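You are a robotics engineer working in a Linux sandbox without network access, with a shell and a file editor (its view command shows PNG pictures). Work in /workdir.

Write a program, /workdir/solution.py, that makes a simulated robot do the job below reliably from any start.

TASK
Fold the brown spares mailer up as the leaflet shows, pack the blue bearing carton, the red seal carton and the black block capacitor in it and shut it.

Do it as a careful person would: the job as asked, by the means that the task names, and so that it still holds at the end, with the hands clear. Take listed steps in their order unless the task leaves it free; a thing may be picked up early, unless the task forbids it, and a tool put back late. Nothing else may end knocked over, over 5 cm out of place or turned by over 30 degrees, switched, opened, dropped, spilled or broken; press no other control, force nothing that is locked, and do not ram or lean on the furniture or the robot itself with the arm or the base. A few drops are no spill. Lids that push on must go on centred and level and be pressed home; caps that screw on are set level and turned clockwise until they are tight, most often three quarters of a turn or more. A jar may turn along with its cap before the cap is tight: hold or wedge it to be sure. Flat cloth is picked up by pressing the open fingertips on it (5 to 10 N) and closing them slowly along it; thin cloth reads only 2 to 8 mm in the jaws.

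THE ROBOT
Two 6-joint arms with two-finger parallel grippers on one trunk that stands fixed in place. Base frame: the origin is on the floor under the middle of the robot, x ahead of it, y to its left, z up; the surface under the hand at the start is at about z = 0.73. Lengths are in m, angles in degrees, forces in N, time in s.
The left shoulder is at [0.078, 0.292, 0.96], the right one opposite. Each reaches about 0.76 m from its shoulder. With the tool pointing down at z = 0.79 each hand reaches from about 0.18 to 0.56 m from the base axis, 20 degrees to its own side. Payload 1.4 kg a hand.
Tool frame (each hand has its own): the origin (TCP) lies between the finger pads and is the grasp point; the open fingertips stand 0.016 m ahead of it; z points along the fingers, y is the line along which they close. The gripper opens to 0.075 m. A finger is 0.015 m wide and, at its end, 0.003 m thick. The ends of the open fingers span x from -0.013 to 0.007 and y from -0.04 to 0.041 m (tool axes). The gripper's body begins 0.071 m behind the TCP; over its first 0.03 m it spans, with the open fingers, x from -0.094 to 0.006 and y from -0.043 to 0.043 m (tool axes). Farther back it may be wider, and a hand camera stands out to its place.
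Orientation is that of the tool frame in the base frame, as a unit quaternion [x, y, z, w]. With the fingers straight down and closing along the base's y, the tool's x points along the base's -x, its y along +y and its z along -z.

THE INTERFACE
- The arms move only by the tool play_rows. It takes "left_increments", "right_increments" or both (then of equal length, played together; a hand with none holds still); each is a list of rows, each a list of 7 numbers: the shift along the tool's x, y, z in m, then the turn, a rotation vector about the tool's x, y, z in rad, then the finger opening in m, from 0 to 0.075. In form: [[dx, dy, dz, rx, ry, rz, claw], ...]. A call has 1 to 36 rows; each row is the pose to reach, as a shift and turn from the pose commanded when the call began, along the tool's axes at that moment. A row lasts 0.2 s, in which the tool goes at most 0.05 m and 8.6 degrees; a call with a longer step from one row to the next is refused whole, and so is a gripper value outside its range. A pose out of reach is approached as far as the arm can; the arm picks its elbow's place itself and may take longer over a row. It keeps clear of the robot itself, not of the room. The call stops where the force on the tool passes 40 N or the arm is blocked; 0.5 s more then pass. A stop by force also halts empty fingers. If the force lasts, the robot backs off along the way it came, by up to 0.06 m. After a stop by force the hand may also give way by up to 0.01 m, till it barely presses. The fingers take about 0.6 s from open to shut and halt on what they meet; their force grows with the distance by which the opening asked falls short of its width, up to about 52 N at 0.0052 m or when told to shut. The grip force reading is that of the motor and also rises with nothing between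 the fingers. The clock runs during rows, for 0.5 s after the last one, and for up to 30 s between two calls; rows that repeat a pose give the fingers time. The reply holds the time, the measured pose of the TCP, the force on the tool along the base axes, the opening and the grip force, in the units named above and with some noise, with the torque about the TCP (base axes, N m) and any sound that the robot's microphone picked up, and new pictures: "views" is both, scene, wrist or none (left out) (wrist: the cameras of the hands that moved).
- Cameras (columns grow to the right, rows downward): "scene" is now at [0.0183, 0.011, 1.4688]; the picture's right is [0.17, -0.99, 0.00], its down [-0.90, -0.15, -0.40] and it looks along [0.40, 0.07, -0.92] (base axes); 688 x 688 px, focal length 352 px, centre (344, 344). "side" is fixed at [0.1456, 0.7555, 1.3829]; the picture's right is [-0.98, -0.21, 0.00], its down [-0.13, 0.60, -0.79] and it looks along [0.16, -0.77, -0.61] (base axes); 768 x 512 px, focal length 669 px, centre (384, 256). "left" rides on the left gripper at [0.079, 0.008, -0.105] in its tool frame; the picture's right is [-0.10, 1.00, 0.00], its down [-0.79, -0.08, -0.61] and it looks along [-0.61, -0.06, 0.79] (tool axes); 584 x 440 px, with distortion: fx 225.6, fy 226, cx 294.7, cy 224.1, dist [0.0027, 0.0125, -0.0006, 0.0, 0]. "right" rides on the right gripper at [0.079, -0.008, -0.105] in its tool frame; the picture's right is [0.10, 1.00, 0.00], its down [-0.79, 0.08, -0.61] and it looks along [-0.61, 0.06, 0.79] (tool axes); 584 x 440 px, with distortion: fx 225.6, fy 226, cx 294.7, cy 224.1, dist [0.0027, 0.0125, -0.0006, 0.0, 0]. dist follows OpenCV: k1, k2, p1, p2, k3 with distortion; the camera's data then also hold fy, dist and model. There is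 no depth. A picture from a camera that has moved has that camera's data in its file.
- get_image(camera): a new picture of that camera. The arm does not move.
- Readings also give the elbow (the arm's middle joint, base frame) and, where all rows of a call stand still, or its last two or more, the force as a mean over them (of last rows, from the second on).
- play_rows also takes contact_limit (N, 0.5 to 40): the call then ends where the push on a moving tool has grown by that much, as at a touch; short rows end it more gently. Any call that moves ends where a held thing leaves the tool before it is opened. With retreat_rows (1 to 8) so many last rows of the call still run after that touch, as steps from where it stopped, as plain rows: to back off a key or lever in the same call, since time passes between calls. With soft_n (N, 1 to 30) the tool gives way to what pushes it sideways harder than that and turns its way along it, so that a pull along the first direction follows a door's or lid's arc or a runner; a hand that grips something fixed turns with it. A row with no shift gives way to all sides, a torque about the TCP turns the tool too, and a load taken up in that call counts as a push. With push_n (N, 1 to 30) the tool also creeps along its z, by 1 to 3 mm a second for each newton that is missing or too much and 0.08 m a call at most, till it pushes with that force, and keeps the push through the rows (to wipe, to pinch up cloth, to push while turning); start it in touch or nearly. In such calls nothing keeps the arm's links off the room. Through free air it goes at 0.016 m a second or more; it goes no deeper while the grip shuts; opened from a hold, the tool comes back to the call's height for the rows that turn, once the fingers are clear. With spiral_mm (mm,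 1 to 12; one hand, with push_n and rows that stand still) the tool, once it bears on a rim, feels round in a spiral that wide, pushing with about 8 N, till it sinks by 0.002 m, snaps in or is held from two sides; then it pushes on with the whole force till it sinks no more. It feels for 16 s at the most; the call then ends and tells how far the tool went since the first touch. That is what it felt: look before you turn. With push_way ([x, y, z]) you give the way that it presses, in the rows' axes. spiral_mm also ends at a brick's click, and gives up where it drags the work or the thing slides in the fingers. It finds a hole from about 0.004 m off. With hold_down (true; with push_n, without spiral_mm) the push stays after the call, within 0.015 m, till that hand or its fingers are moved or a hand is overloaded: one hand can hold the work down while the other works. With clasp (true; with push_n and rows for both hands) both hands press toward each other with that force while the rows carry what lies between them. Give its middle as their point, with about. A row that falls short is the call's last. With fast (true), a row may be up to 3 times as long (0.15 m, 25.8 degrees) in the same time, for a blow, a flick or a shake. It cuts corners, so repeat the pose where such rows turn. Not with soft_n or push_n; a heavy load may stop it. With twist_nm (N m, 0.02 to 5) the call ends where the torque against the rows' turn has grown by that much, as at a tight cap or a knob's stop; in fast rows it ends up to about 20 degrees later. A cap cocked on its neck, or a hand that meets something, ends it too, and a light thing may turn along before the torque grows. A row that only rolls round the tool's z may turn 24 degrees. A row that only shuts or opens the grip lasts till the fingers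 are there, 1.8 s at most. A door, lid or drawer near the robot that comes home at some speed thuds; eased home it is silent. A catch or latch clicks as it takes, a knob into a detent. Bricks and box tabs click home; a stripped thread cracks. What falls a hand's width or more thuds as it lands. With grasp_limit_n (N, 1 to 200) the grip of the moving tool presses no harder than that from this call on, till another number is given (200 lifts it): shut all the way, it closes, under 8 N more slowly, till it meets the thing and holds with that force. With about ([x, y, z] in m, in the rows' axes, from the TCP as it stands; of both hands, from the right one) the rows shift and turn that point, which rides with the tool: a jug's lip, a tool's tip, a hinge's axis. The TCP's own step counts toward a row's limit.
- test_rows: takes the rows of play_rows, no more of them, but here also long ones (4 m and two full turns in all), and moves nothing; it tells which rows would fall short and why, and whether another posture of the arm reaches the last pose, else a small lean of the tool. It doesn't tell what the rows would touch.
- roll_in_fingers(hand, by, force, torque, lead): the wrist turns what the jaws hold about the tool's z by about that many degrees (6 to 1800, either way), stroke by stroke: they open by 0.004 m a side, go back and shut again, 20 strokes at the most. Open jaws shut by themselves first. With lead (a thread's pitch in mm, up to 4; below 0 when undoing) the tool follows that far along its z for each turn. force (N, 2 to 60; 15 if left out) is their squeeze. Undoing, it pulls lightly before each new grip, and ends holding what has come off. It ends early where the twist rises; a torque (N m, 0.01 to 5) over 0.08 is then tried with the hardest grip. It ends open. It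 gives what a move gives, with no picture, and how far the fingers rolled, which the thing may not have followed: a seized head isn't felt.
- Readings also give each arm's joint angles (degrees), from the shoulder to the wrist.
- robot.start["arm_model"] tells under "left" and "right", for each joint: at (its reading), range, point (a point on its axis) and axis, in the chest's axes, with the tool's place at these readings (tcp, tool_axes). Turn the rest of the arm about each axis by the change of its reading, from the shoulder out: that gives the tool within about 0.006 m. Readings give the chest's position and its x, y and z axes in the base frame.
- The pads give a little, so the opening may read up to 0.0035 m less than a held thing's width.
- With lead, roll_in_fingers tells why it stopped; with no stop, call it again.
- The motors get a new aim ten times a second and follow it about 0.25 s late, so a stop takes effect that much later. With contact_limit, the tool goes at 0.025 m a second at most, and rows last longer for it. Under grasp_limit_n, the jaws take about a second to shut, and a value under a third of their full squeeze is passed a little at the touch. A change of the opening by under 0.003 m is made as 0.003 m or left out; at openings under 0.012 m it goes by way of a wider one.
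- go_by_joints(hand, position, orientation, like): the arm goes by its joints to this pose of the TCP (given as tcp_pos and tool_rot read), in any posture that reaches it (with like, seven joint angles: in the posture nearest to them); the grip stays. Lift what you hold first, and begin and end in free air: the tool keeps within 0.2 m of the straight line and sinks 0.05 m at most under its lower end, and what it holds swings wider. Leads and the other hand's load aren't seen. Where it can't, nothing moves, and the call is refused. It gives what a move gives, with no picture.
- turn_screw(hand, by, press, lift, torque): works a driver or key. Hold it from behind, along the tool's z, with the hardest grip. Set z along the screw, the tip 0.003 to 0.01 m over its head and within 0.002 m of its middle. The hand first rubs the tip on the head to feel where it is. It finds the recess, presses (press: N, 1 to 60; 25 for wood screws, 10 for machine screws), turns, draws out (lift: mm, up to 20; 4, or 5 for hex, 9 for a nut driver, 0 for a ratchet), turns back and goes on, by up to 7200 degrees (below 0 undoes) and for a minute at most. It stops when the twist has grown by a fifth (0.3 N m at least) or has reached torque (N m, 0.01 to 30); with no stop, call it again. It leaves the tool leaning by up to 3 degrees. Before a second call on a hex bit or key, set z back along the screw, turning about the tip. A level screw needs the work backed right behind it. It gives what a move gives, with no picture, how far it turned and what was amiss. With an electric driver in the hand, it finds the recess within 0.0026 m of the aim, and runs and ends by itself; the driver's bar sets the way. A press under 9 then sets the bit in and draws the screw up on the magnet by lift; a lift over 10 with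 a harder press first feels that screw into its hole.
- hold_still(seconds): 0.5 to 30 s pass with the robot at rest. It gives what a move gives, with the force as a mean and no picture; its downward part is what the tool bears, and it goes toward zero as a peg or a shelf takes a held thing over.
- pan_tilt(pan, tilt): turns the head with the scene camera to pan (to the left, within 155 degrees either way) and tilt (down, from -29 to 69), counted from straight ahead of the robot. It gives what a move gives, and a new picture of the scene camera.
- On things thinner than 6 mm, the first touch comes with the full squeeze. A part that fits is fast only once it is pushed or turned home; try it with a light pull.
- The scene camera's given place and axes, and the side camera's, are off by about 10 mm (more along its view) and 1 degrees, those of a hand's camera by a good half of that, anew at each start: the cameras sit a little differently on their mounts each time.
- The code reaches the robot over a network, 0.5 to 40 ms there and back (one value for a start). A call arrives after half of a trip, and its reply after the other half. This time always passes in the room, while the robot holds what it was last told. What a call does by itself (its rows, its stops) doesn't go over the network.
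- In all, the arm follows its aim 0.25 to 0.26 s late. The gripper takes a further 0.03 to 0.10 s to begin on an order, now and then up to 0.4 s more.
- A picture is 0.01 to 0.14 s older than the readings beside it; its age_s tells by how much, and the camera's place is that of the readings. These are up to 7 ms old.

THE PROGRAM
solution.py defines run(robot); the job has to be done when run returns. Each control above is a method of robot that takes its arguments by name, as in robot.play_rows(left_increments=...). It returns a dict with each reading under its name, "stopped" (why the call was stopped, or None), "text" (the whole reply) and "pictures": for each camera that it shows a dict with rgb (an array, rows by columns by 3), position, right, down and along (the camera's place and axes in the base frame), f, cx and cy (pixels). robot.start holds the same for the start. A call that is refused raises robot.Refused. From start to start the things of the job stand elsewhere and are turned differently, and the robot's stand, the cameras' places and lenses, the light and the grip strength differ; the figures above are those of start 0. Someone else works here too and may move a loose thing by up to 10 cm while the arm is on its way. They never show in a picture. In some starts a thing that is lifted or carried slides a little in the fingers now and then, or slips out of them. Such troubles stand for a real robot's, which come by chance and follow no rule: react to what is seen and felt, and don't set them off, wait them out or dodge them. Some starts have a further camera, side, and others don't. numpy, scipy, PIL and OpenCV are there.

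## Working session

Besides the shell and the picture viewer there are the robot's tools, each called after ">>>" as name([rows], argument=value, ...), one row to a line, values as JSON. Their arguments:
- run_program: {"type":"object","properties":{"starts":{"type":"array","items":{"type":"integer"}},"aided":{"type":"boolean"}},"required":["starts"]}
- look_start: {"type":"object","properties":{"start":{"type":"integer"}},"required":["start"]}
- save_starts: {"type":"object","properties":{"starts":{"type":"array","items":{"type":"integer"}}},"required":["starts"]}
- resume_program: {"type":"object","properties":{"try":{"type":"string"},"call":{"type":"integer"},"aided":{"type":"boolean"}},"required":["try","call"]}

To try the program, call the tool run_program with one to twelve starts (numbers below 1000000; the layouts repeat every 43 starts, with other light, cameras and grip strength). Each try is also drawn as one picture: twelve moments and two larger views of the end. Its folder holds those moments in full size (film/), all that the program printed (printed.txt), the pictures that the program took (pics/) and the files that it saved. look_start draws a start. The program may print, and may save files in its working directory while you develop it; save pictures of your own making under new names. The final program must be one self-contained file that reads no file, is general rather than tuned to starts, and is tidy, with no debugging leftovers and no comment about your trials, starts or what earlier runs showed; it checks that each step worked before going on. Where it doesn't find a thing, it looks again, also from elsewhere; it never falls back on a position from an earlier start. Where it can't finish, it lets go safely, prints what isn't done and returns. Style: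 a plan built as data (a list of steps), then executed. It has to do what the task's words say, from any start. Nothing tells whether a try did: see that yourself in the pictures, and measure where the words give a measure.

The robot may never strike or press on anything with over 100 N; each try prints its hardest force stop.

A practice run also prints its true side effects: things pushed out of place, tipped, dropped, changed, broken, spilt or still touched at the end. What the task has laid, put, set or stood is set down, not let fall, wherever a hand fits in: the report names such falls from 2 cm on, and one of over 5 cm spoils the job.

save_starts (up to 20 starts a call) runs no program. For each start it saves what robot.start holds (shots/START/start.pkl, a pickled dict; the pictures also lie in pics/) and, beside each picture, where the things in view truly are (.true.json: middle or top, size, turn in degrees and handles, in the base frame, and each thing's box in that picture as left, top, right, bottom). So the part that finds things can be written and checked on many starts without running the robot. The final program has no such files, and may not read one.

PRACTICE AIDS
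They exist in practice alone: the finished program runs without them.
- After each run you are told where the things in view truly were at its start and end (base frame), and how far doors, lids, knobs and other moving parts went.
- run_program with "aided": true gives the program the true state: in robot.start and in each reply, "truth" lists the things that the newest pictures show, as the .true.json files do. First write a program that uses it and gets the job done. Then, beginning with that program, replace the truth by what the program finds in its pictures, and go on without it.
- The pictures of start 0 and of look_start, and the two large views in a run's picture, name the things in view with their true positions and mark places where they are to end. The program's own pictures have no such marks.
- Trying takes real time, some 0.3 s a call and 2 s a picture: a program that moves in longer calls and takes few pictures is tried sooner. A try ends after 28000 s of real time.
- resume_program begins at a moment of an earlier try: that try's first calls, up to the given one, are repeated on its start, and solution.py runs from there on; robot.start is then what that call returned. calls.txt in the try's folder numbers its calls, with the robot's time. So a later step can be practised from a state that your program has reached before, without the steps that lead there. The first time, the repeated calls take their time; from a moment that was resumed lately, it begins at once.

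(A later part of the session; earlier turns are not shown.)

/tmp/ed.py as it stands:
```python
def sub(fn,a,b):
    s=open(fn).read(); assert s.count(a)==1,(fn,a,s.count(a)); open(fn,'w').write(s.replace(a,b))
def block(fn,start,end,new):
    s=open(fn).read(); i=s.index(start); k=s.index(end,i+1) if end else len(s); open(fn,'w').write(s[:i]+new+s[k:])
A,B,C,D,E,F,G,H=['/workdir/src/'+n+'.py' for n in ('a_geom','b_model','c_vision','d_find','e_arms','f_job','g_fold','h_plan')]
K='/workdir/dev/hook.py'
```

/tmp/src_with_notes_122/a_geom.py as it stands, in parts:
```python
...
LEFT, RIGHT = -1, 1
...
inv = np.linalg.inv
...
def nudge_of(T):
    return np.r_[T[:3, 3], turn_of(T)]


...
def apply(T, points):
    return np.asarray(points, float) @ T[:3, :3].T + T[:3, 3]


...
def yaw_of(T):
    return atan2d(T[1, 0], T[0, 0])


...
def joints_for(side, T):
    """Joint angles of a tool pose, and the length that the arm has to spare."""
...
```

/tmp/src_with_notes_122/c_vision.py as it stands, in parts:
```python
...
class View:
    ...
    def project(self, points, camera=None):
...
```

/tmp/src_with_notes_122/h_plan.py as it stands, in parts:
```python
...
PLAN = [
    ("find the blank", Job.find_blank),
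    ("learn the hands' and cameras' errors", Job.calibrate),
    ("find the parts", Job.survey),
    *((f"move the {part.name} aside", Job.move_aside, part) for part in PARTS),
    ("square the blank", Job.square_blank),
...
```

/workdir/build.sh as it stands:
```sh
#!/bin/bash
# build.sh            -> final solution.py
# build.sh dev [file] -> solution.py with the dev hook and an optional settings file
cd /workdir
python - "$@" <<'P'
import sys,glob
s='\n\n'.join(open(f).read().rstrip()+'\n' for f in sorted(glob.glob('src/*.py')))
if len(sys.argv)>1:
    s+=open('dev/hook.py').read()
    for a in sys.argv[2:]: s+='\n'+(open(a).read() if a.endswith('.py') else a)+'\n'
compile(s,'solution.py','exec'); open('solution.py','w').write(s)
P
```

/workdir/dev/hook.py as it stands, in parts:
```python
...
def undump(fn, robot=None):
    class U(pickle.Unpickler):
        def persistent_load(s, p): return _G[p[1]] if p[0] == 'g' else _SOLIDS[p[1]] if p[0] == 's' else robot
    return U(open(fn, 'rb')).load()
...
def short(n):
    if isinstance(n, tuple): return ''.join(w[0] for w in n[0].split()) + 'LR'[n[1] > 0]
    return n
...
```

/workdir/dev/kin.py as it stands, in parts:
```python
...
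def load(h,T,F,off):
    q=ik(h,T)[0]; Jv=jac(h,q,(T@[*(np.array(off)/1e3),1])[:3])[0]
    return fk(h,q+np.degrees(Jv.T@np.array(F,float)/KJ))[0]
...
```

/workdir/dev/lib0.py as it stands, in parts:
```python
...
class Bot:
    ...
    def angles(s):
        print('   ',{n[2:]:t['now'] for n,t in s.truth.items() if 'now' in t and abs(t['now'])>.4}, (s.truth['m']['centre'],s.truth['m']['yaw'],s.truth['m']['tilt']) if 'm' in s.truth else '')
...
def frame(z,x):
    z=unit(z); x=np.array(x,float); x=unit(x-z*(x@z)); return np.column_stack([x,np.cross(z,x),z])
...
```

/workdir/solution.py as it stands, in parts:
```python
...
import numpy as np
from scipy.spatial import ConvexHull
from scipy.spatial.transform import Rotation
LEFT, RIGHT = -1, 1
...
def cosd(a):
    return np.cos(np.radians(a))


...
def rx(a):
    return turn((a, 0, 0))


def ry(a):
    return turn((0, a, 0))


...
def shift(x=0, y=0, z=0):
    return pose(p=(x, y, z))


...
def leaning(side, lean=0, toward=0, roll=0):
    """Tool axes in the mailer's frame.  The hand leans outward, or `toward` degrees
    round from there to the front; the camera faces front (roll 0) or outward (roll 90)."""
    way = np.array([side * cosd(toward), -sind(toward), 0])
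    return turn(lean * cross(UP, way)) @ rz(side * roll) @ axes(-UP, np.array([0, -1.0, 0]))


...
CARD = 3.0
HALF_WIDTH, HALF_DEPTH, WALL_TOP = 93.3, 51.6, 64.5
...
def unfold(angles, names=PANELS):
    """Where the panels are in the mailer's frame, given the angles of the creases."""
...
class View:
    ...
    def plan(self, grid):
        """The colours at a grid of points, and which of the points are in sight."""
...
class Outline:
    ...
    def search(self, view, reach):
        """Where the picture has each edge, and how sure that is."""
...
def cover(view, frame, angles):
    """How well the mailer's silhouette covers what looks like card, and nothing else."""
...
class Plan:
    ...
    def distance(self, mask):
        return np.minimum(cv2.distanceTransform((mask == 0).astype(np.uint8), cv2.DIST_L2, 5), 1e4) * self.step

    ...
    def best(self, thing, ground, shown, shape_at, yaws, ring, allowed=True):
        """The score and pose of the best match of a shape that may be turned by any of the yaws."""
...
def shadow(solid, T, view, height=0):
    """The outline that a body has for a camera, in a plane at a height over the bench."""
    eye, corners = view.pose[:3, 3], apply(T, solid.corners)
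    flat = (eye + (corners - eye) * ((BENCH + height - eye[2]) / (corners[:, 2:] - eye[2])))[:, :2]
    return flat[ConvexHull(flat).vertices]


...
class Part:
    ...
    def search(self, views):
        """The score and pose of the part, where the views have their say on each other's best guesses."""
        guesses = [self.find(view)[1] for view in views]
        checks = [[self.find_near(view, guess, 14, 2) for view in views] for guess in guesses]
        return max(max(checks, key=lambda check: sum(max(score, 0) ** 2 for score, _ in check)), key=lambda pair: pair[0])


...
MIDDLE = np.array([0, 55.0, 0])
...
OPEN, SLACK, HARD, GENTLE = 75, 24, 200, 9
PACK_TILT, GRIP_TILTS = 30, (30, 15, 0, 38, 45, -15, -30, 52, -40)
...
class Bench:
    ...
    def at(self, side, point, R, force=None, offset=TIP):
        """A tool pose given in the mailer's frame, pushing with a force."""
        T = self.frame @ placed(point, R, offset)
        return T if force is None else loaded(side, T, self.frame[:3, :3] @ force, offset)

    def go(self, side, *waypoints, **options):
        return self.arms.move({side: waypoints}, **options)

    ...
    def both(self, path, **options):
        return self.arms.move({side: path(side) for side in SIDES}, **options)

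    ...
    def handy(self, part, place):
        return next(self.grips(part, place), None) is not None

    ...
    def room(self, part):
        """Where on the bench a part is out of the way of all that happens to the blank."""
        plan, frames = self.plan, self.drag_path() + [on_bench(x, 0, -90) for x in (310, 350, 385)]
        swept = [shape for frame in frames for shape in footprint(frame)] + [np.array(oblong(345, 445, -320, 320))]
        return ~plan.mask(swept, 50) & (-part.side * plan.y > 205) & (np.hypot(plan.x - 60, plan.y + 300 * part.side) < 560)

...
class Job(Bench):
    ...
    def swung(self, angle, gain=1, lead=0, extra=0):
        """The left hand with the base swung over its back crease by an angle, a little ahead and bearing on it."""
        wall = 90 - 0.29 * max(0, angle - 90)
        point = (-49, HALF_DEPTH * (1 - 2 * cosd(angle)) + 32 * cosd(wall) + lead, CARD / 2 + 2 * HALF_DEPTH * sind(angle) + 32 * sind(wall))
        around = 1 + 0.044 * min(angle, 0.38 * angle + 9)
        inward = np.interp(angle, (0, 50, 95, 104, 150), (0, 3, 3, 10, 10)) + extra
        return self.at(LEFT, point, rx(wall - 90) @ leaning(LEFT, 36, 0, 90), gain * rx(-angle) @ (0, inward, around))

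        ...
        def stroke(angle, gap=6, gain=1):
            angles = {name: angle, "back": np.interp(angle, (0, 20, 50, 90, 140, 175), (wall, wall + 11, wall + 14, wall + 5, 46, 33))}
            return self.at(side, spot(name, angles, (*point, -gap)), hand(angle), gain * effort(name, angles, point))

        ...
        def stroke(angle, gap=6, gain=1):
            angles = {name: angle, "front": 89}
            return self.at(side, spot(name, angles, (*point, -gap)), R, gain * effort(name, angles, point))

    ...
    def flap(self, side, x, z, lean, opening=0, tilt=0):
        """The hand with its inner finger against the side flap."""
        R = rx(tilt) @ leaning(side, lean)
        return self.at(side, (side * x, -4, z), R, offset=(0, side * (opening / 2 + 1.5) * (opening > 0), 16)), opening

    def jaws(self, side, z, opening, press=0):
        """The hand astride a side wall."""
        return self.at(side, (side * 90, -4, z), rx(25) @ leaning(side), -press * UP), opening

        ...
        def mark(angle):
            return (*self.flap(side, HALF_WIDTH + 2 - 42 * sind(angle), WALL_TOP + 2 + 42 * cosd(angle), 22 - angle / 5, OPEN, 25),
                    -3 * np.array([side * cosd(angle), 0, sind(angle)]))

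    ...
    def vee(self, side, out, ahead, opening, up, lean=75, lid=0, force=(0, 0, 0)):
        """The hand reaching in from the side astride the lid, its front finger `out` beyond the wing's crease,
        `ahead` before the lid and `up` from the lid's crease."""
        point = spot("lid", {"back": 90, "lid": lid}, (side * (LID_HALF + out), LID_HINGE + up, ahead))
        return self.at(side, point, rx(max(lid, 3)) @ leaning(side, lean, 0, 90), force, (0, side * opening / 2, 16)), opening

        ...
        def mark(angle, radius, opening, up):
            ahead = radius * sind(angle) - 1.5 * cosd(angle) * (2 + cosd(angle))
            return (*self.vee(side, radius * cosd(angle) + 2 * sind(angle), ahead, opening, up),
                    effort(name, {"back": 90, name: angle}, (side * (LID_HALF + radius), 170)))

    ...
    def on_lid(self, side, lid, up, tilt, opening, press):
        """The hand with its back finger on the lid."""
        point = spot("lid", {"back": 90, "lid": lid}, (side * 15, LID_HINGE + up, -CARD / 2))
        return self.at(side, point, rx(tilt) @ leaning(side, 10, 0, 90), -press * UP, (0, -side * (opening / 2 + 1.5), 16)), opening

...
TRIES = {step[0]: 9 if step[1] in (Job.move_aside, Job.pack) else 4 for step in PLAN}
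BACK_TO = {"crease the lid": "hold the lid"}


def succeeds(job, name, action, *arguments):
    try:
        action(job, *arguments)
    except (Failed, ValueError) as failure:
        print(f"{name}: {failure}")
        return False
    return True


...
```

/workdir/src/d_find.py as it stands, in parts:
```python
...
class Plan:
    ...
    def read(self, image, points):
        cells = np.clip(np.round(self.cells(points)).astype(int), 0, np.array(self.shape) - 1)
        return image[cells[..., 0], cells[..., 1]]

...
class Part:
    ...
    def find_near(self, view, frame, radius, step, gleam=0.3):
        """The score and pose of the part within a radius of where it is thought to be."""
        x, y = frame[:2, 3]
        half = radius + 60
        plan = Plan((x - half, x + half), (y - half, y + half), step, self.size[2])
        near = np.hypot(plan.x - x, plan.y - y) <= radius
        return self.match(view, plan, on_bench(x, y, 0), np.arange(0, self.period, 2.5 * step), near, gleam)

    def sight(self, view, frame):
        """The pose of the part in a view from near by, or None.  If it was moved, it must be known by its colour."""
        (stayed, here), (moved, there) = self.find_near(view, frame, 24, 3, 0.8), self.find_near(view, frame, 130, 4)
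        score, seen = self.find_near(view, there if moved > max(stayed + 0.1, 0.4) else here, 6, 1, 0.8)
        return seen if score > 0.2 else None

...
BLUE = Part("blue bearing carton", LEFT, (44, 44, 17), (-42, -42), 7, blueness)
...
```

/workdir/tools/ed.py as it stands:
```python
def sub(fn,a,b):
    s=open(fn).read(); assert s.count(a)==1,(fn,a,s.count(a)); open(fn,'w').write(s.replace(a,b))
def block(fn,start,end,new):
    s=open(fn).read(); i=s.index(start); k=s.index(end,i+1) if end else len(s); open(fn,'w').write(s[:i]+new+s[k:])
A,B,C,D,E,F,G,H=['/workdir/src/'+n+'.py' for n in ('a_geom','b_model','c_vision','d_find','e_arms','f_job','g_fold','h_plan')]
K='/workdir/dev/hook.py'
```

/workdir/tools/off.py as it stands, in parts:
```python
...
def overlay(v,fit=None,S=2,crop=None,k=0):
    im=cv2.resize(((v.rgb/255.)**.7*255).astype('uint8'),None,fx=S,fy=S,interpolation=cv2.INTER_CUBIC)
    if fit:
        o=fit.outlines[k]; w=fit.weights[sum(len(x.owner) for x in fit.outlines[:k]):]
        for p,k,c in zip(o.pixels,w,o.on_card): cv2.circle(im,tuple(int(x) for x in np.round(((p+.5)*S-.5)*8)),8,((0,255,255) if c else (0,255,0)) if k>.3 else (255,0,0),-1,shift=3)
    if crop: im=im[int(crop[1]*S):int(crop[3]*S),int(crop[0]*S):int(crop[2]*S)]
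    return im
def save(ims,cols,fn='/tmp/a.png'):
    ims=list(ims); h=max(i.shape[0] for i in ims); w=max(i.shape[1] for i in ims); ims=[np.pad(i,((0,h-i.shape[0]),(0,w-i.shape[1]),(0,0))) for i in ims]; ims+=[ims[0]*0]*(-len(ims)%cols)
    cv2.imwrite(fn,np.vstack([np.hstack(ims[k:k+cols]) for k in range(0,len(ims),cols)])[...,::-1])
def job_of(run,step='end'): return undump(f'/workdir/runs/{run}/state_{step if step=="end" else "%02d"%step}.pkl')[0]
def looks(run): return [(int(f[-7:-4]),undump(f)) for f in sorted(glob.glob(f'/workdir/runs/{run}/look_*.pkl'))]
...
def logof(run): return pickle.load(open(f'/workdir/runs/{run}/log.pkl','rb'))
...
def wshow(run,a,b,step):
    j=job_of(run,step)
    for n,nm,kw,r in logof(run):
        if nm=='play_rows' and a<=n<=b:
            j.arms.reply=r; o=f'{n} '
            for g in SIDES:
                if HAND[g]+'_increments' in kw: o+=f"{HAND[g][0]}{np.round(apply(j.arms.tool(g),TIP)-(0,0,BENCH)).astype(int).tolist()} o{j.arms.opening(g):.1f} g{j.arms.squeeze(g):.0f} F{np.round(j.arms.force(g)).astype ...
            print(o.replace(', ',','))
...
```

```bash
cd /workdir; python - <<'P'
exec(open('/workdir/tools/off.py').read())
for r in ('249','250'):
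    print(r,[(s,undump(f'runs/123_start{r}/state_{s:02d}.pkl')[1]) for s in range(3,29)])
for s in range(14,29):
    j=job_of('123_start249',s); print(s,PLAN[s][0],{short(k):round(v) for k,v in j.angles.items() if k in('lid','back','tuck',('wing',1),('wing',-1))}, np.round(j.frame[:2,3]), round(yaw_of(j.frame)))
print([(n,L['caller']) for n,L in looks('123_start250') if n<70])
wshow('123_start250',30,70,3)
for s in (3,4,5,6): print({p.name[:3]:(np.round(T[:2,3]).tolist(),round(yaw_of(T))) for p,T in job_of('123_start250',s).places.items()})
P
```

```text
249 [(3, 36), (4, 45), (5, 54), (6, 63), (7, 120), (8, 168), (9, 177), (10, 199), (11, 205), (12, 211), (13, 220), (14, 228), (15, 234), (16, 254), (17, 312), (18, 351), (19, 354), (20, 372), (21, 390), (22, 408), (23, 417), (24, 433), (25, 444), (26, 446), (27, 457), (28, 463)]
250 [(3, 36), (4, 62), (5, 71), (6, 84), (7, 118), (8, 164), (9, 173), (10, 194), (11, 200), (12, 206), (13, 215), (14, 222), (15, 228), (16, 249), (17, 293), (18, 326), (19, 329), (20, 348), (21, 367), (22, 385), (23, 394), (24, 410), (25, 421), (26, 423), (27, 434), (28, 440)]
14 fold the left front ear {'back': 49, 'lid': 0, 'tuck': 1, 'wL': 2, 'wR': 1} [386.  -6.] -91
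15 join the left ears {'back': 49, 'lid': -1, 'tuck': 0, 'wL': 0, 'wR': 1} [385.  -7.] -92
16 roll the right side wall {'back': 91, 'lid': -5, 'tuck': 1, 'wL': 0, 'wR': -1} [384.  -8.] -92
17 roll the left side wall {'back': 92, 'lid': -5, 'tuck': -1, 'wL': -3, 'wR': -1} [386.  -2.] -90
18 let the box go {'back': 90, 'lid': -6, 'tuck': 5, 'wL': -12, 'wR': -2} [383.  -2.] -91
19 pack the blue bearing carton {'back': 90, 'lid': -6, 'tuck': 5, 'wL': -12, 'wR': -2} [383.  -2.] -91
20 pack the red seal carton {'back': 90, 'lid': -3, 'tuck': 1, 'wL': -13, 'wR': -2} [384.  -2.] -91
21 pack the black block capacitor {'back': 90, 'lid': -2, 'tuck': -1, 'wL': -14, 'wR': -3} [384.  -2.] -91
22 hold the lid {'back': 90, 'lid': -3, 'tuck': -1, 'wL': -15, 'wR': -3} [384.  -1.] -91
23 fold the tuck flap {'back': 90, 'lid': 5, 'tuck': -2, 'wL': -17, 'wR': -1} [389.  -3.] -90
24 fold the right wing {'back': 89, 'lid': 5, 'tuck': 83, 'wL': -15, 'wR': -1} [386.  -4.] -90
25 let the lid go {'back': 89, 'lid': 5, 'tuck': 83, 'wL': -15, 'wR': 170} [386.  -4.] -90
26 fold the left wing {'back': 89, 'lid': 5, 'tuck': 83, 'wL': -15, 'wR': 170} [386.  -4.] -90
27 crease the lid {'back': 89, 'lid': 5, 'tuck': 83, 'wL': 170, 'wR': 170} [386.  -4.] -90
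28 shut the lid {'back': 91, 'lid': 15, 'tuck': 82, 'wL': 99, 'wR': 102} [389.  -5.] -89
[(36, 'find_parts'), (38, 'take'), (40, 'take'), (42, 'take'), (44, 'take'), (47, 'action'), (54, 'take'), (64, 'take')]
31 l[251,325,242] o75.0 g0 F[0,-1,0] r[275,-324,238] o75.0 g0 F[0,0,-1] 
33 l[269,329,240] o75.0 g0 F[0,0,-1] r[270,-331,239] o75.0 g0 F[0,0,0] 
37 l[655,349,74] o68.0 g0 F[-3,0,0] 
39 l[684,367,77] o68.0 g0 F[2,-1,1] 
41 l[668,361,77] o68.0 g0 F[3,-1,0] 
43 l[649,361,77] o68.0 g0 F[-3,0,0] 
48 l[650,361,77] o68.0 g0 F[-3,-1,0] 
49 l[614,339,175] o68.0 g0 F[2,0,0] 
50 l[269,273,202] o68.0 g0 F[2,0,1] 
51 r[270,-331,238] o75.0 g0 F[0,0,0] 
52 r[270,-271,199] o75.0 g0 F[1,0,0] 
53 l[665,363,77] o68.0 g0 F[-1,0,-1] 
55 l[660,363,40] o68.0 g0 F[-1,0,1] 
56 l[661,365,37] o68.0 g0 F[-2,0,0] 
57 l[662,364,5] o68.0 g0 F[1,0,0] 
58 l[662,364,4] o43.5 g12 F[-1,0,1] 
59 l[572,364,16] o43.5 g12 F[0,0,1] 
60 l[572,365,7] o43.5 g12 F[-1,0,0] 
61 l[573,364,6] o67.5 g0 F[-1,0,0] 
62 l[270,269,200] o67.5 g0 F[1,0,0] 
63 l[477,328,76] o63.5 g0 F[-1,-1,0] 
65 l[475,332,37] o63.5 g0 F[0,0,1] 
66 l[473,332,5] o63.5 g0 F[0,1,0] 
67 l[472,331,4] o37.4 g12 F[0,0,2] 
68 l[448,369,15] o37.4 g12 F[0,0,0] 
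69 l[448,369,5] o37.4 g12 F[0,0,0] 
70 l[448,369,5] o61.4 g0 F[0,0,0] 
{'blu': ([656.0, 350.0], 25), 'red': ([476.0, 330.0], 25), 'bla': ([636.0, -206.0], 110)}
{'blu': ([575.0, 365.0], 7), 'red': ([476.0, 330.0], 25), 'bla': ([636.0, -206.0], 110)}
{'blu': ([575.0, 365.0], 7), 'red': ([450.0, 370.0], 10), 'bla': ([636.0, -206.0], 110)}
{'blu': ([575.0, 365.0], 7), 'red': ([450.0, 370.0], 10), 'bla': ([570.0, -210.0], 100)}
```

```bash
cd /workdir; python - <<'P'
exec(open('/workdir/tools/off.py').read())
ims=[]; place=job_of('123_start250',3).places[BLUE]
for n,L in looks('123_start250'):
    if n in (38,40,42,44,54):
        v=L['views'][0]
        a=BLUE.find_near(v,place,24,3,0.8); b=BLUE.find_near(v,place,130,4); s=BLUE.sight(v,place)
        print(n,[ (round(float(x[0]),2),np.round(x[1][:2,3]).tolist(),round(yaw_of(x[1]))) for x in (a,b)], None if s is None else (np.round(s[:2,3]),round(yaw_of(s))))
        im=overlay(v,S=2)
        if s is not None:
            px=v.project(apply(s,BLUE.solid.corners))
            for p in px: cv2.circle(im,tuple(int(x) for x in p*2),3,(255,0,0),-1)
            place=s
        c=v.project(np.array([[662,364,740.]]))[0].astype(int)*2
        ims.append(im[max(c[1]-150,0):c[1]+150,max(c[0]-200,0):c[0]+200])
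save(ims,3)
P
```

```text
38 [(0.48, [674.0, 362.0], 22), (0.77, [682.0, 364.0], 30)] (array([684., 366.]), 35)
40 [(0.84, [669.0, 360.0], 22), (0.78, [670.0, 364.0], 30)] (array([668., 361.]), 27)
42 [(0.76, [647.0, 361.0], 30), (0.69, [650.0, 363.0], 30)] (array([649., 361.]), 32)
44 [(0.88, [664.0, 364.0], 30), (0.85, [663.0, 363.0], 30)] (array([665., 364.]), 27)
54 [(0.87, [662.0, 364.0], 30), (0.79, [659.0, 362.0], 30)] (array([661., 364.]), 27)
```

View /tmp/a.png

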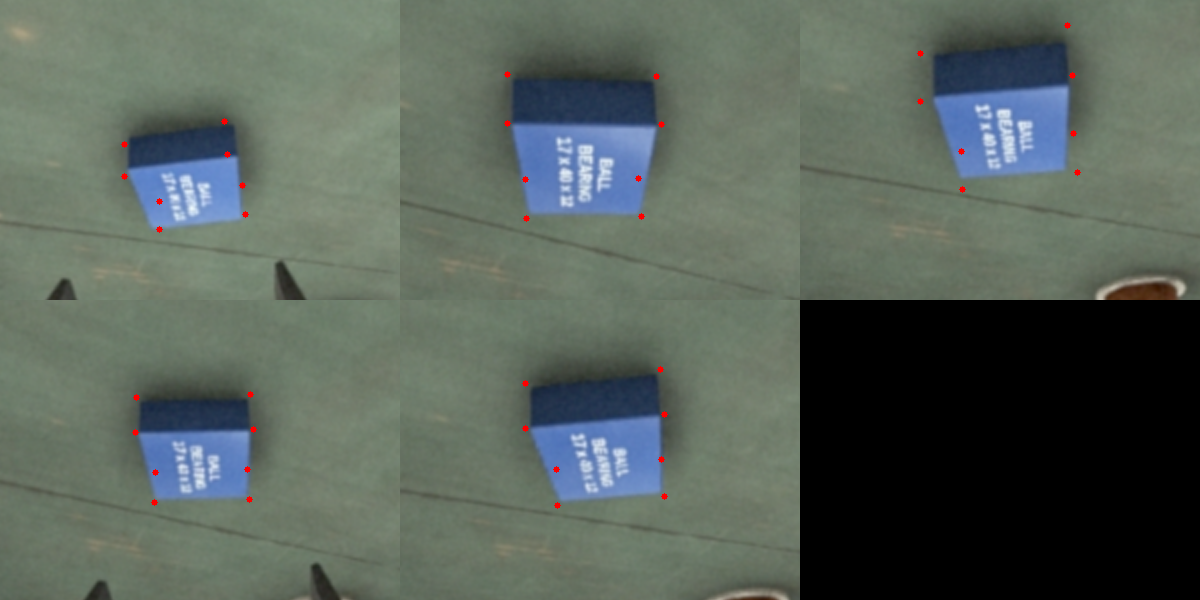

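```bash
cd /workdir; python - <<'P'
exec(open('/workdir/tools/off.py').read())
for n,nm,kw,r in logof('123_start250'):
    if 37<=n<=44 or 53<=n<=58:
        print(n,nm[:4],round(r['t'],1),np.round(np.multiply(r['left_tcp_pos'],1e3)),r['left_joint angles'],r['left_force'],len(kw.get('left_increments',[])))
for f in sorted(glob.glob('runs/123_start250/pics/0[345]*left.json'))[:12]:
    d=json.load(open(f)); print(f[-13:],d.get('age_s'),np.round(np.multiply(d['position'],1e3)),np.round(d['along'],2)*100)
P
```

```text
37 play 48.6 [669. 320. 836.] [0.9, 66.1, 0.0, 39.6, 41.2, 104.8, 16.7] [-2.6, 0.2, 0.1] 16Traceback (most recent call last):
  File "<stdin>", line 4, in <module>
KeyError: 't'
```

```bash
cd /workdir; python - <<'P'
exec(open('/workdir/tools/off.py').read())
for n,nm,kw,r in logof('123_start250'):
    if (37<=n<=44 or 53<=n<=58) and 't' in r:
        print(n,nm[:4],round(r['t'],1),np.round(np.multiply(r['left_tcp_pos'],1e3)),r['left_joint angles'],r['left_force'],len(kw.get('left_increments',[])))
j=job_of('123_start250',3)
for n,L in looks('123_start250'):
    if n in (38,40,42,44,54):
        v=L['views'][0]; print(n,np.round(inv(v.reading)@v.given,2)[:3,3], np.round(nudge_of(inv(v.given)@v.pose),1), joints_for(LEFT,v.reading))
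P
```

```text
37 play 48.6 [669. 320. 836.] [0.9, 66.1, 0.0, 39.6, 41.2, 104.8, 16.7] [-2.6, 0.2, 0.1] 16
39 play 50.6 [695. 333. 842.] [1.5, 69.2, 0.0, 35.7, 36.3, 113.4, 24.3] [1.7, -0.6, 0.6] 4
41 play 52.5 [680. 329. 840.] [1.2, 60.4, 0.0, 53.4, 25.8, 109.2, 17.8] [2.7, -0.7, 0.2] 4
43 play 54.3 [663. 331. 839.] [0.4, 65.1, 0.0, 40.7, 42.3, 108.2, 23.2] [-3.2, 0.2, -0.4] 4
53 play 66.0 [677. 332. 841.] [0.8, 59.5, 0.0, 54.9, 25.1, 108.6, 17.1] [-0.8, -0.4, -0.8] 16
55 play 67.7 [672. 332. 803.] [0.8, 61.3, 0.0, 60.1, 18.5, 108.6, 17.1] [-1.2, -0.1, 1.0] 3
56 play 68.7 [674. 334. 801.] [0.7, 61.9, 0.0, 59.5, 18.3, 108.6, 17.1] [-1.5, -0.5, 0.5] 2
57 play 70.6 [675. 333. 768.] [0.7, 65.5, 0.0, 60.1, 14.1, 108.6, 17.1] [1.4, 0.1, 0.1] 7
58 play 73.7 [675. 333. 768.] [0.7, 65.6, 0.0, 60.0, 14.1, 108.6, 17.2] [-0.7, 0.0, 1.2] 1
38 [  79.     7.6 -104. ] [ 31.5 -13.6 -13.8   6.    2.4  -4.6] (array([  0.9,  66.2,  39.2,  41.4, 104.7,  16.6]), 10.392158195884463)
40 [  79.7    7.7 -104. ] [ 34.1 -14.   -8.7   6.2   2.6  -3. ] (array([  1.5,  69.2,  35.7,  36.3, 113.3,  24.2]), 7.13210111452463)
42 [  79.3    8.1 -104. ] [ 32.8 -14.9 -13.9   6.    2.3  -3.7] (array([  1.2,  60.5,  53.2,  25.9, 109.2,  17.8]), 27.934052878884756)
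44 [  79.1    7.8 -104.3] [ 32.  -11.7 -10.3   6.2   2.7  -3.9] (array([  0.4,  65.1,  40.6,  42.3, 108.2,  23.2]), 11.841028122682701)
54 [  79.     7.6 -103.8] [ 32.5 -14.9 -14.5   6.    2.3  -3.8] (array([  0.8,  59.5,  54.8,  25.2, 108.5,  17. ]), 30.47159847498449)
```

```bash
cd /workdir; ./build.sh; awk 'length>132 {print FILENAME":"FNR": "$0}' src/*.py
```

```text
src/d_find.py:103:         return [shadow(PANELS[name].solid, on_bench(*near[:2, 3], yaw) @ P, view) - near[:2, 3] for name, P in unfold(angles).items()]
src/d_find.py:149:         return plan.best(like, ground, shown, lambda yaw: [shadow(self.solid, around @ pose(rz(yaw)), view, self.size[2]) - around[:2, 3]],
src/f_job.py:8: OPEN_BOX = {"front": 90, "back": 90, **{(name, side): 90 for name in ("front ear", "back ear", "outer", "top", "inner") for side in SIDES}}
src/f_job.py:166:             found.update({part: max(best, part.search(views), key=lambda pair: pair[0]) for part, best in found.items() if best[0] < enough})
src/f_job.py:203:             grips = [(placed((0, 0, 2.5 + 6.5 * abs(sind(tilt))), rz(yaw + askew) @ rx(tilt) @ leaning(side)), part.size[yaw // 90 % 2])
src/f_job.py:285:         if self.plan.read(self.plan.distance(self.room(part)), self.places[part][:3, 3]) < 12 and self.handy(part, self.places[part]):
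src/f_job.py:305:         path = [between(start, goal, share) @ shift(*-MIDDLE) for share in np.linspace(0, 1, 2 + int(max(distance / 25, angle / 9)))]
src/g_fold.py:16:         fit = max(fits, key=lambda fit: doubts and sum(cover(view, fit.frame, fit.angles) for view in views) + trust * (fit is fits[0]))
src/g_fold.py:99:         turns = ((RIGHT, (-1.2, 2, 5.5), 68), (LEFT, (1, 6, 13, 20, 28), 66), (RIGHT, (2, 6, 13, 20, 28), 7), (LEFT, (2, 9, 17, 25, 32), 7), (RIGHT, (2, 2), 7))
src/g_fold.py:110:             self.go(RIGHT, (self.astride(RIGHT, opening, 1, height + 1, 7, y), opening), speed=40, grasp_limit_n=limit, may_stop=True)
src/g_fold.py:159:         point = (-49, HALF_DEPTH * (1 - 2 * cosd(angle)) + 32 * cosd(wall) + lead, CARD / 2 + 2 * HALF_DEPTH * sind(angle) + 32 * sind(wall))
src/g_fold.py:181:         self.go(LEFT, *(self.swung(angle, 1, lead * share, extra * share) for angle, share in ((112, 1), (124, 0.8), (135, 0.5), (143, 0.2), (152, 0))),
src/g_fold.py:199:             return leaning(side, *(np.interp(angle, (0, 50, 80, 140), row) for row in ((55, 55, 55, 38), (22, 35, 45, 68), (-15, -30, -30, -35))))
src/g_fold.py:202:             angles = {name: angle, "back": np.interp(angle, (0, 20, 50, 90, 140, 175), (wall, wall + 11, wall + 14, wall + 5, 46, 33))}
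src/g_fold.py:208:         self.go(side, stroke(140, 14, 0), stroke(100, 18, 0), stroke(75, 18, 0), self.at(side, (side * 190, -20, 90), leaning(side, 45, 45)))
src/g_fold.py:241:         self.go(side, *(self.ear_grip(side, wall + (94 - wall) * share, 90, press=5 * share) for share in (0, 0.33, 0.66, 1)), speed=50, dwell=1)
src/g_fold.py:316:         way = [self.flap(side, *row) for row in ((180, 58, 52), (155, 88, 48, 20, 7), (122, 104, 35, 50, 17), (90, 106, 22, OPEN, 25))]
src/g_fold.py:334:         self.stroke(side, [mark(angle) for angle in (22, 48, 72, 96)], [self.jaws(side, *row) for row in ((49, 68), (38, 58), (25, 52), (11, 48))])
src/g_fold.py:343:         self.angles.update({("outer", side): 90, ("top", side): 82, ("inner", side): 98, ("back ear", side): 90, ("front ear", side): 90})
src/g_fold.py:421:         R, height = ry(part.lean) @ rx(PACK_TILT) @ leaning(side), CARD + grip[2, 3] + 16 * grip[2, 2] + part.size[0] / 2 * sind(abs(part.lean))
src/g_fold.py:541:         rows = ((15, 42, 52, 56), (40, 42, 52, 56), (65, 41, 52, 55), (90, 40, 50, 53), (112, 38, 43, 50), (132, 35, 34, 47), (150, 32, 22, 45))
src/g_fold.py:542:         self.stroke(side, [mark(*row) for row in rows], [self.vee(side, -29, 5, 8, 45), self.vee(side, -28, 4, 0, 45, force=-3 * UP)])
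src/g_fold.py:551:         self.both(lambda side: [self.vee(side, *row, 20) for row in ((-28, 4, 0, 45, 76), (-26, 20, 26, 45, 76), (-10, 30, 40, 48, 76),
src/g_fold.py:578:         self.go(side, *(self.on_lid(side, *row) for row in ((70, 66, 12, 52, 3), (75, 66, 2, 70, 4), (82, 68, 0, OPEN, 4), (90, 72, 0, OPEN, 6))), speed=45)
```

```bash
cd /workdir; cp solution.py /tmp/before_wrap.py; python - <<'P'
exec(open('/workdir/tools/ed.py').read())
def br(fn, head, tail, indent):
    sub(fn, head+' '+tail, head+'\n'+' '*indent+tail)
br(D,'@ P, view) - near[:2, 3]','for name, P in unfold(angles).items()]',16)
br(D,'return plan.best(like, ground, shown,','lambda yaw: [shadow(self.solid',25)
br(F,'OPEN_BOX = {"front": 90, "back": 90,','**{(name',12)
br(F,'part.search(views), key=lambda pair: pair[0])','for part, best',26)
br(F,'@ rx(tilt) @ leaning(side)),','part.size[yaw // 90 % 2])',22)
sub(F,'''        if self.plan.read(self.plan.distance(self.room(part)), self.places[part][:3, 3]) < 12 and self.handy(part, self.places[part]):''',
'''        out_of_the_way = self.plan.read(self.plan.distance(self.room(part)), self.places[part][:3, 3]) < 12
        if out_of_the_way and self.handy(part, self.places[part]):''')
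br(F,'@ shift(*-MIDDLE)','for share in np.linspace(0, 1, 2 + int(max(distance',16)
sub(G,'''        fit = max(fits, key=lambda fit: doubts and sum(cover(view, fit.frame, fit.angles) for view in views) + trust * (fit is fits[0]))''',
'''        fit = fits[0]
        if doubts:
            scores = [sum(cover(view, other.frame, other.angles) for view in views) + trust * (other is fit) for other in fits]
            fit = fits[np.argmax(scores)]''')
br(G,'(LEFT, (1, 6, 13, 20, 28), 66),','(RIGHT, (2, 6, 13, 20, 28), 7)',17)
br(G,'height + 1, 7, y), opening),','speed=40, grasp_limit_n=limit',20)
br(G,'32 * cosd(wall) + lead,','CARD / 2 + 2 * HALF_DEPTH',17)
sub(G,'''        self.go(LEFT, *(self.swung(angle, 1, lead * share, extra * share) for angle, share in ((112, 1), (124, 0.8), (135, 0.5), (143, 0.2), (152, 0))),
                speed=60, dwell=2)''','''        rows = ((112, 1), (124, 0.8), (135, 0.5), (143, 0.2), (152, 0))
        self.go(LEFT, *(self.swung(angle, 1, lead * share, extra * share) for angle, share in rows), speed=60, dwell=2)''')
sub(G,'''            return leaning(side, *(np.interp(angle, (0, 50, 80, 140), row) for row in ((55, 55, 55, 38), (22, 35, 45, 68), (-15, -30, -30, -35))))''',
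'''            rows = ((55, 55, 55, 38), (22, 35, 45, 68), (-15, -30, -30, -35))
            return leaning(side, *(np.interp(angle, (0, 50, 80, 140), row) for row in rows))''')
sub(G,'''            angles = {name: angle, "back": np.interp(angle, (0, 20, 50, 90, 140, 175), (wall, wall + 11, wall + 14, wall + 5, 46, 33))}''',
'''            back = np.interp(angle, (0, 20, 50, 90, 140, 175), (wall, wall + 11, wall + 14, wall + 5, 46, 33))
            angles = {name: angle, "back": back}''')
br(G,'stroke(75, 18, 0),','self.at(side, (side * 190',16)
br(G,'for share in (0, 0.33, 0.66, 1)),','speed=50, dwell=1)',16)
sub(G,'''        way = [self.flap(side, *row) for row in ((180, 58, 52), (155, 88, 48, 20, 7), (122, 104, 35, 50, 17), (90, 106, 22, OPEN, 25))]''',
'''        rows = ((180, 58, 52), (155, 88, 48, 20, 7), (122, 104, 35, 50, 17), (90, 106, 22, OPEN, 25))
        way = [self.flap(side, *row) for row in rows]''')
br(G,'for angle in (22, 48, 72, 96)],','[self.jaws(side, *row)',20)
br(G,'("inner", side): 98,','("back ear", side): 90, ("front ear", side): 90})',28)
sub(G,'''        R, height = ry(part.lean) @ rx(PACK_TILT) @ leaning(side), CARD +''','''        R = ry(part.lean) @ rx(PACK_TILT) @ leaning(side)
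        height = CARD +''')
br(G,'(90, 40, 50, 53),','(112, 38, 43, 50)',16)
br(G,'[mark(*row) for row in rows],','[self.vee(side, -29',20)
sub(G,'''        self.both(lambda side: [self.vee(side, *row, 20) for row in ((-28, 4, 0, 45, 76), (-26, 20, 26, 45, 76), (-10, 30, 40, 48, 76),
                                                                     (12, 30, 45, 52, 76), (60, 26, 45, 60, 66))], speed=60)''',
'''        rows = ((-28, 4, 0, 45, 76), (-26, 20, 26, 45, 76), (-10, 30, 40, 48, 76), (12, 30, 45, 52, 76), (60, 26, 45, 60, 66))
        self.both(lambda side: [self.vee(side, *row, 20) for row in rows], speed=60)''')
sub(G,'''        self.go(side, *(self.on_lid(side, *row) for row in ((70, 66, 12, 52, 3), (75, 66, 2, 70, 4), (82, 68, 0, OPEN, 4), (90, 72, 0, OPEN, 6))), speed=45)''',
'''        rows = ((70, 66, 12, 52, 3), (75, 66, 2, 70, 4), (82, 68, 0, OPEN, 4), (90, 72, 0, OPEN, 6))
        self.go(side, *(self.on_lid(side, *row) for row in rows), speed=45)''')
sub(A,'from scipy.spatial import ConvexHull','from scipy.spatial import ConvexHull, QhullError')
sub(H,'''BACK_TO = {"crease the lid": "hold the lid"}
''','''BACK_TO = {"crease the lid": "hold the lid"}
TROUBLES = (Failed, ValueError, IndexError, QhullError, cv2.error)
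''')
sub(H,'except (Failed, ValueError) as failure','except TROUBLES as failure')
P
./build.sh; awk 'length>132' solution.py | wc -l; python -c "import solution; print(len(solution.PLAN))"; diff /tmp/before_wrap.py solution.py | grep '^>' | cut -c1-140 | head -70; grep -n '#' solution.py | grep -v '# ---' | head; grep -nE "open\(|pickle|truth|imwrite|sleep" solution.py; cp solution.py /tmp/final_v1.py; rm -rf __pycache__
```

```text
0
29
> from scipy.spatial import ConvexHull, QhullError
>         return [shadow(PANELS[name].solid, on_bench(*near[:2, 3], yaw) @ P, view) - near[:2, 3]
>                 for name, P in unfold(angles).items()]
>         return plan.best(like, ground, shown,
>                          lambda yaw: [shadow(self.solid, around @ pose(rz(yaw)), view, self.size[2]) - around[:2, 3]],
> OPEN_BOX = {"front": 90, "back": 90,
>             **{(name, side): 90 for name in ("front ear", "back ear", "outer", "top", "inner") for side in SIDES}}
>             found.update({part: max(best, part.search(views), key=lambda pair: pair[0])
>                           for part, best in found.items() if best[0] < enough})
>             grips = [(placed((0, 0, 2.5 + 6.5 * abs(sind(tilt))), rz(yaw + askew) @ rx(tilt) @ leaning(side)),
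>                       part.size[yaw // 90 % 2])
>         out_of_the_way = self.plan.read(self.plan.distance(self.room(part)), self.places[part][:3, 3]) < 12
>         if out_of_the_way and self.handy(part, self.places[part]):
>         path = [between(start, goal, share) @ shift(*-MIDDLE)
>                 for share in np.linspace(0, 1, 2 + int(max(distance / 25, angle / 9)))]
>         fit = fits[0]
>         if doubts:
>             scores = [sum(cover(view, other.frame, other.angles) for view in views) + trust * (other is fit) for other in fits]
>             fit = fits[np.argmax(scores)]
>         turns = ((RIGHT, (-1.2, 2, 5.5), 68), (LEFT, (1, 6, 13, 20, 28), 66),
>                  (RIGHT, (2, 6, 13, 20, 28), 7), (LEFT, (2, 9, 17, 25, 32), 7), (RIGHT, (2, 2), 7))
>             self.go(RIGHT, (self.astride(RIGHT, opening, 1, height + 1, 7, y), opening),
>                     speed=40, grasp_limit_n=limit, may_stop=True)
>         point = (-49, HALF_DEPTH * (1 - 2 * cosd(angle)) + 32 * cosd(wall) + lead,
>                  CARD / 2 + 2 * HALF_DEPTH * sind(angle) + 32 * sind(wall))
>         rows = ((112, 1), (124, 0.8), (135, 0.5), (143, 0.2), (152, 0))
>         self.go(LEFT, *(self.swung(angle, 1, lead * share, extra * share) for angle, share in rows), speed=60, dwell=2)
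>             rows = ((55, 55, 55, 38), (22, 35, 45, 68), (-15, -30, -30, -35))
>             return leaning(side, *(np.interp(angle, (0, 50, 80, 140), row) for row in rows))
>             back = np.interp(angle, (0, 20, 50, 90, 140, 175), (wall, wall + 11, wall + 14, wall + 5, 46, 33))
>             angles = {name: angle, "back": back}
>         self.go(side, stroke(140, 14, 0), stroke(100, 18, 0), stroke(75, 18, 0),
>                 self.at(side, (side * 190, -20, 90), leaning(side, 45, 45)))
>         self.go(side, *(self.ear_grip(side, wall + (94 - wall) * share, 90, press=5 * share) for share in (0, 0.33, 0.66, 1)),
>                 speed=50, dwell=1)
>         rows = ((180, 58, 52), (155, 88, 48, 20, 7), (122, 104, 35, 50, 17), (90, 106, 22, OPEN, 25))
>         way = [self.flap(side, *row) for row in rows]
>         self.stroke(side, [mark(angle) for angle in (22, 48, 72, 96)],
>                     [self.jaws(side, *row) for row in ((49, 68), (38, 58), (25, 52), (11, 48))])
>         self.angles.update({("outer", side): 90, ("top", side): 82, ("inner", side): 98,
>                             ("back ear", side): 90, ("front ear", side): 90})
>         R = ry(part.lean) @ rx(PACK_TILT) @ leaning(side)
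>         height = CARD + grip[2, 3] + 16 * grip[2, 2] + part.size[0] / 2 * sind(abs(part.lean))
>         rows = ((15, 42, 52, 56), (40, 42, 52, 56), (65, 41, 52, 55), (90, 40, 50, 53),
>                 (112, 38, 43, 50), (132, 35, 34, 47), (150, 32, 22, 45))
>         self.stroke(side, [mark(*row) for row in rows],
>                     [self.vee(side, -29, 5, 8, 45), self.vee(side, -28, 4, 0, 45, force=-3 * UP)])
>         rows = ((-28, 4, 0, 45, 76), (-26, 20, 26, 45, 76), (-10, 30, 40, 48, 76), (12, 30, 45, 52, 76), (60, 26, 45, 60, 66))
>         self.both(lambda side: [self.vee(side, *row, 20) for row in rows], speed=60)
>         rows = ((70, 66, 12, 52, 3), (75, 66, 2, 70, 4), (82, 68, 0, OPEN, 4), (90, 72, 0, OPEN, 6))
>         self.go(side, *(self.on_lid(side, *row) for row in rows), speed=45)
> TROUBLES = (Failed, ValueError, IndexError, QhullError, cv2.error)
>     except TROUBLES as failure:
```

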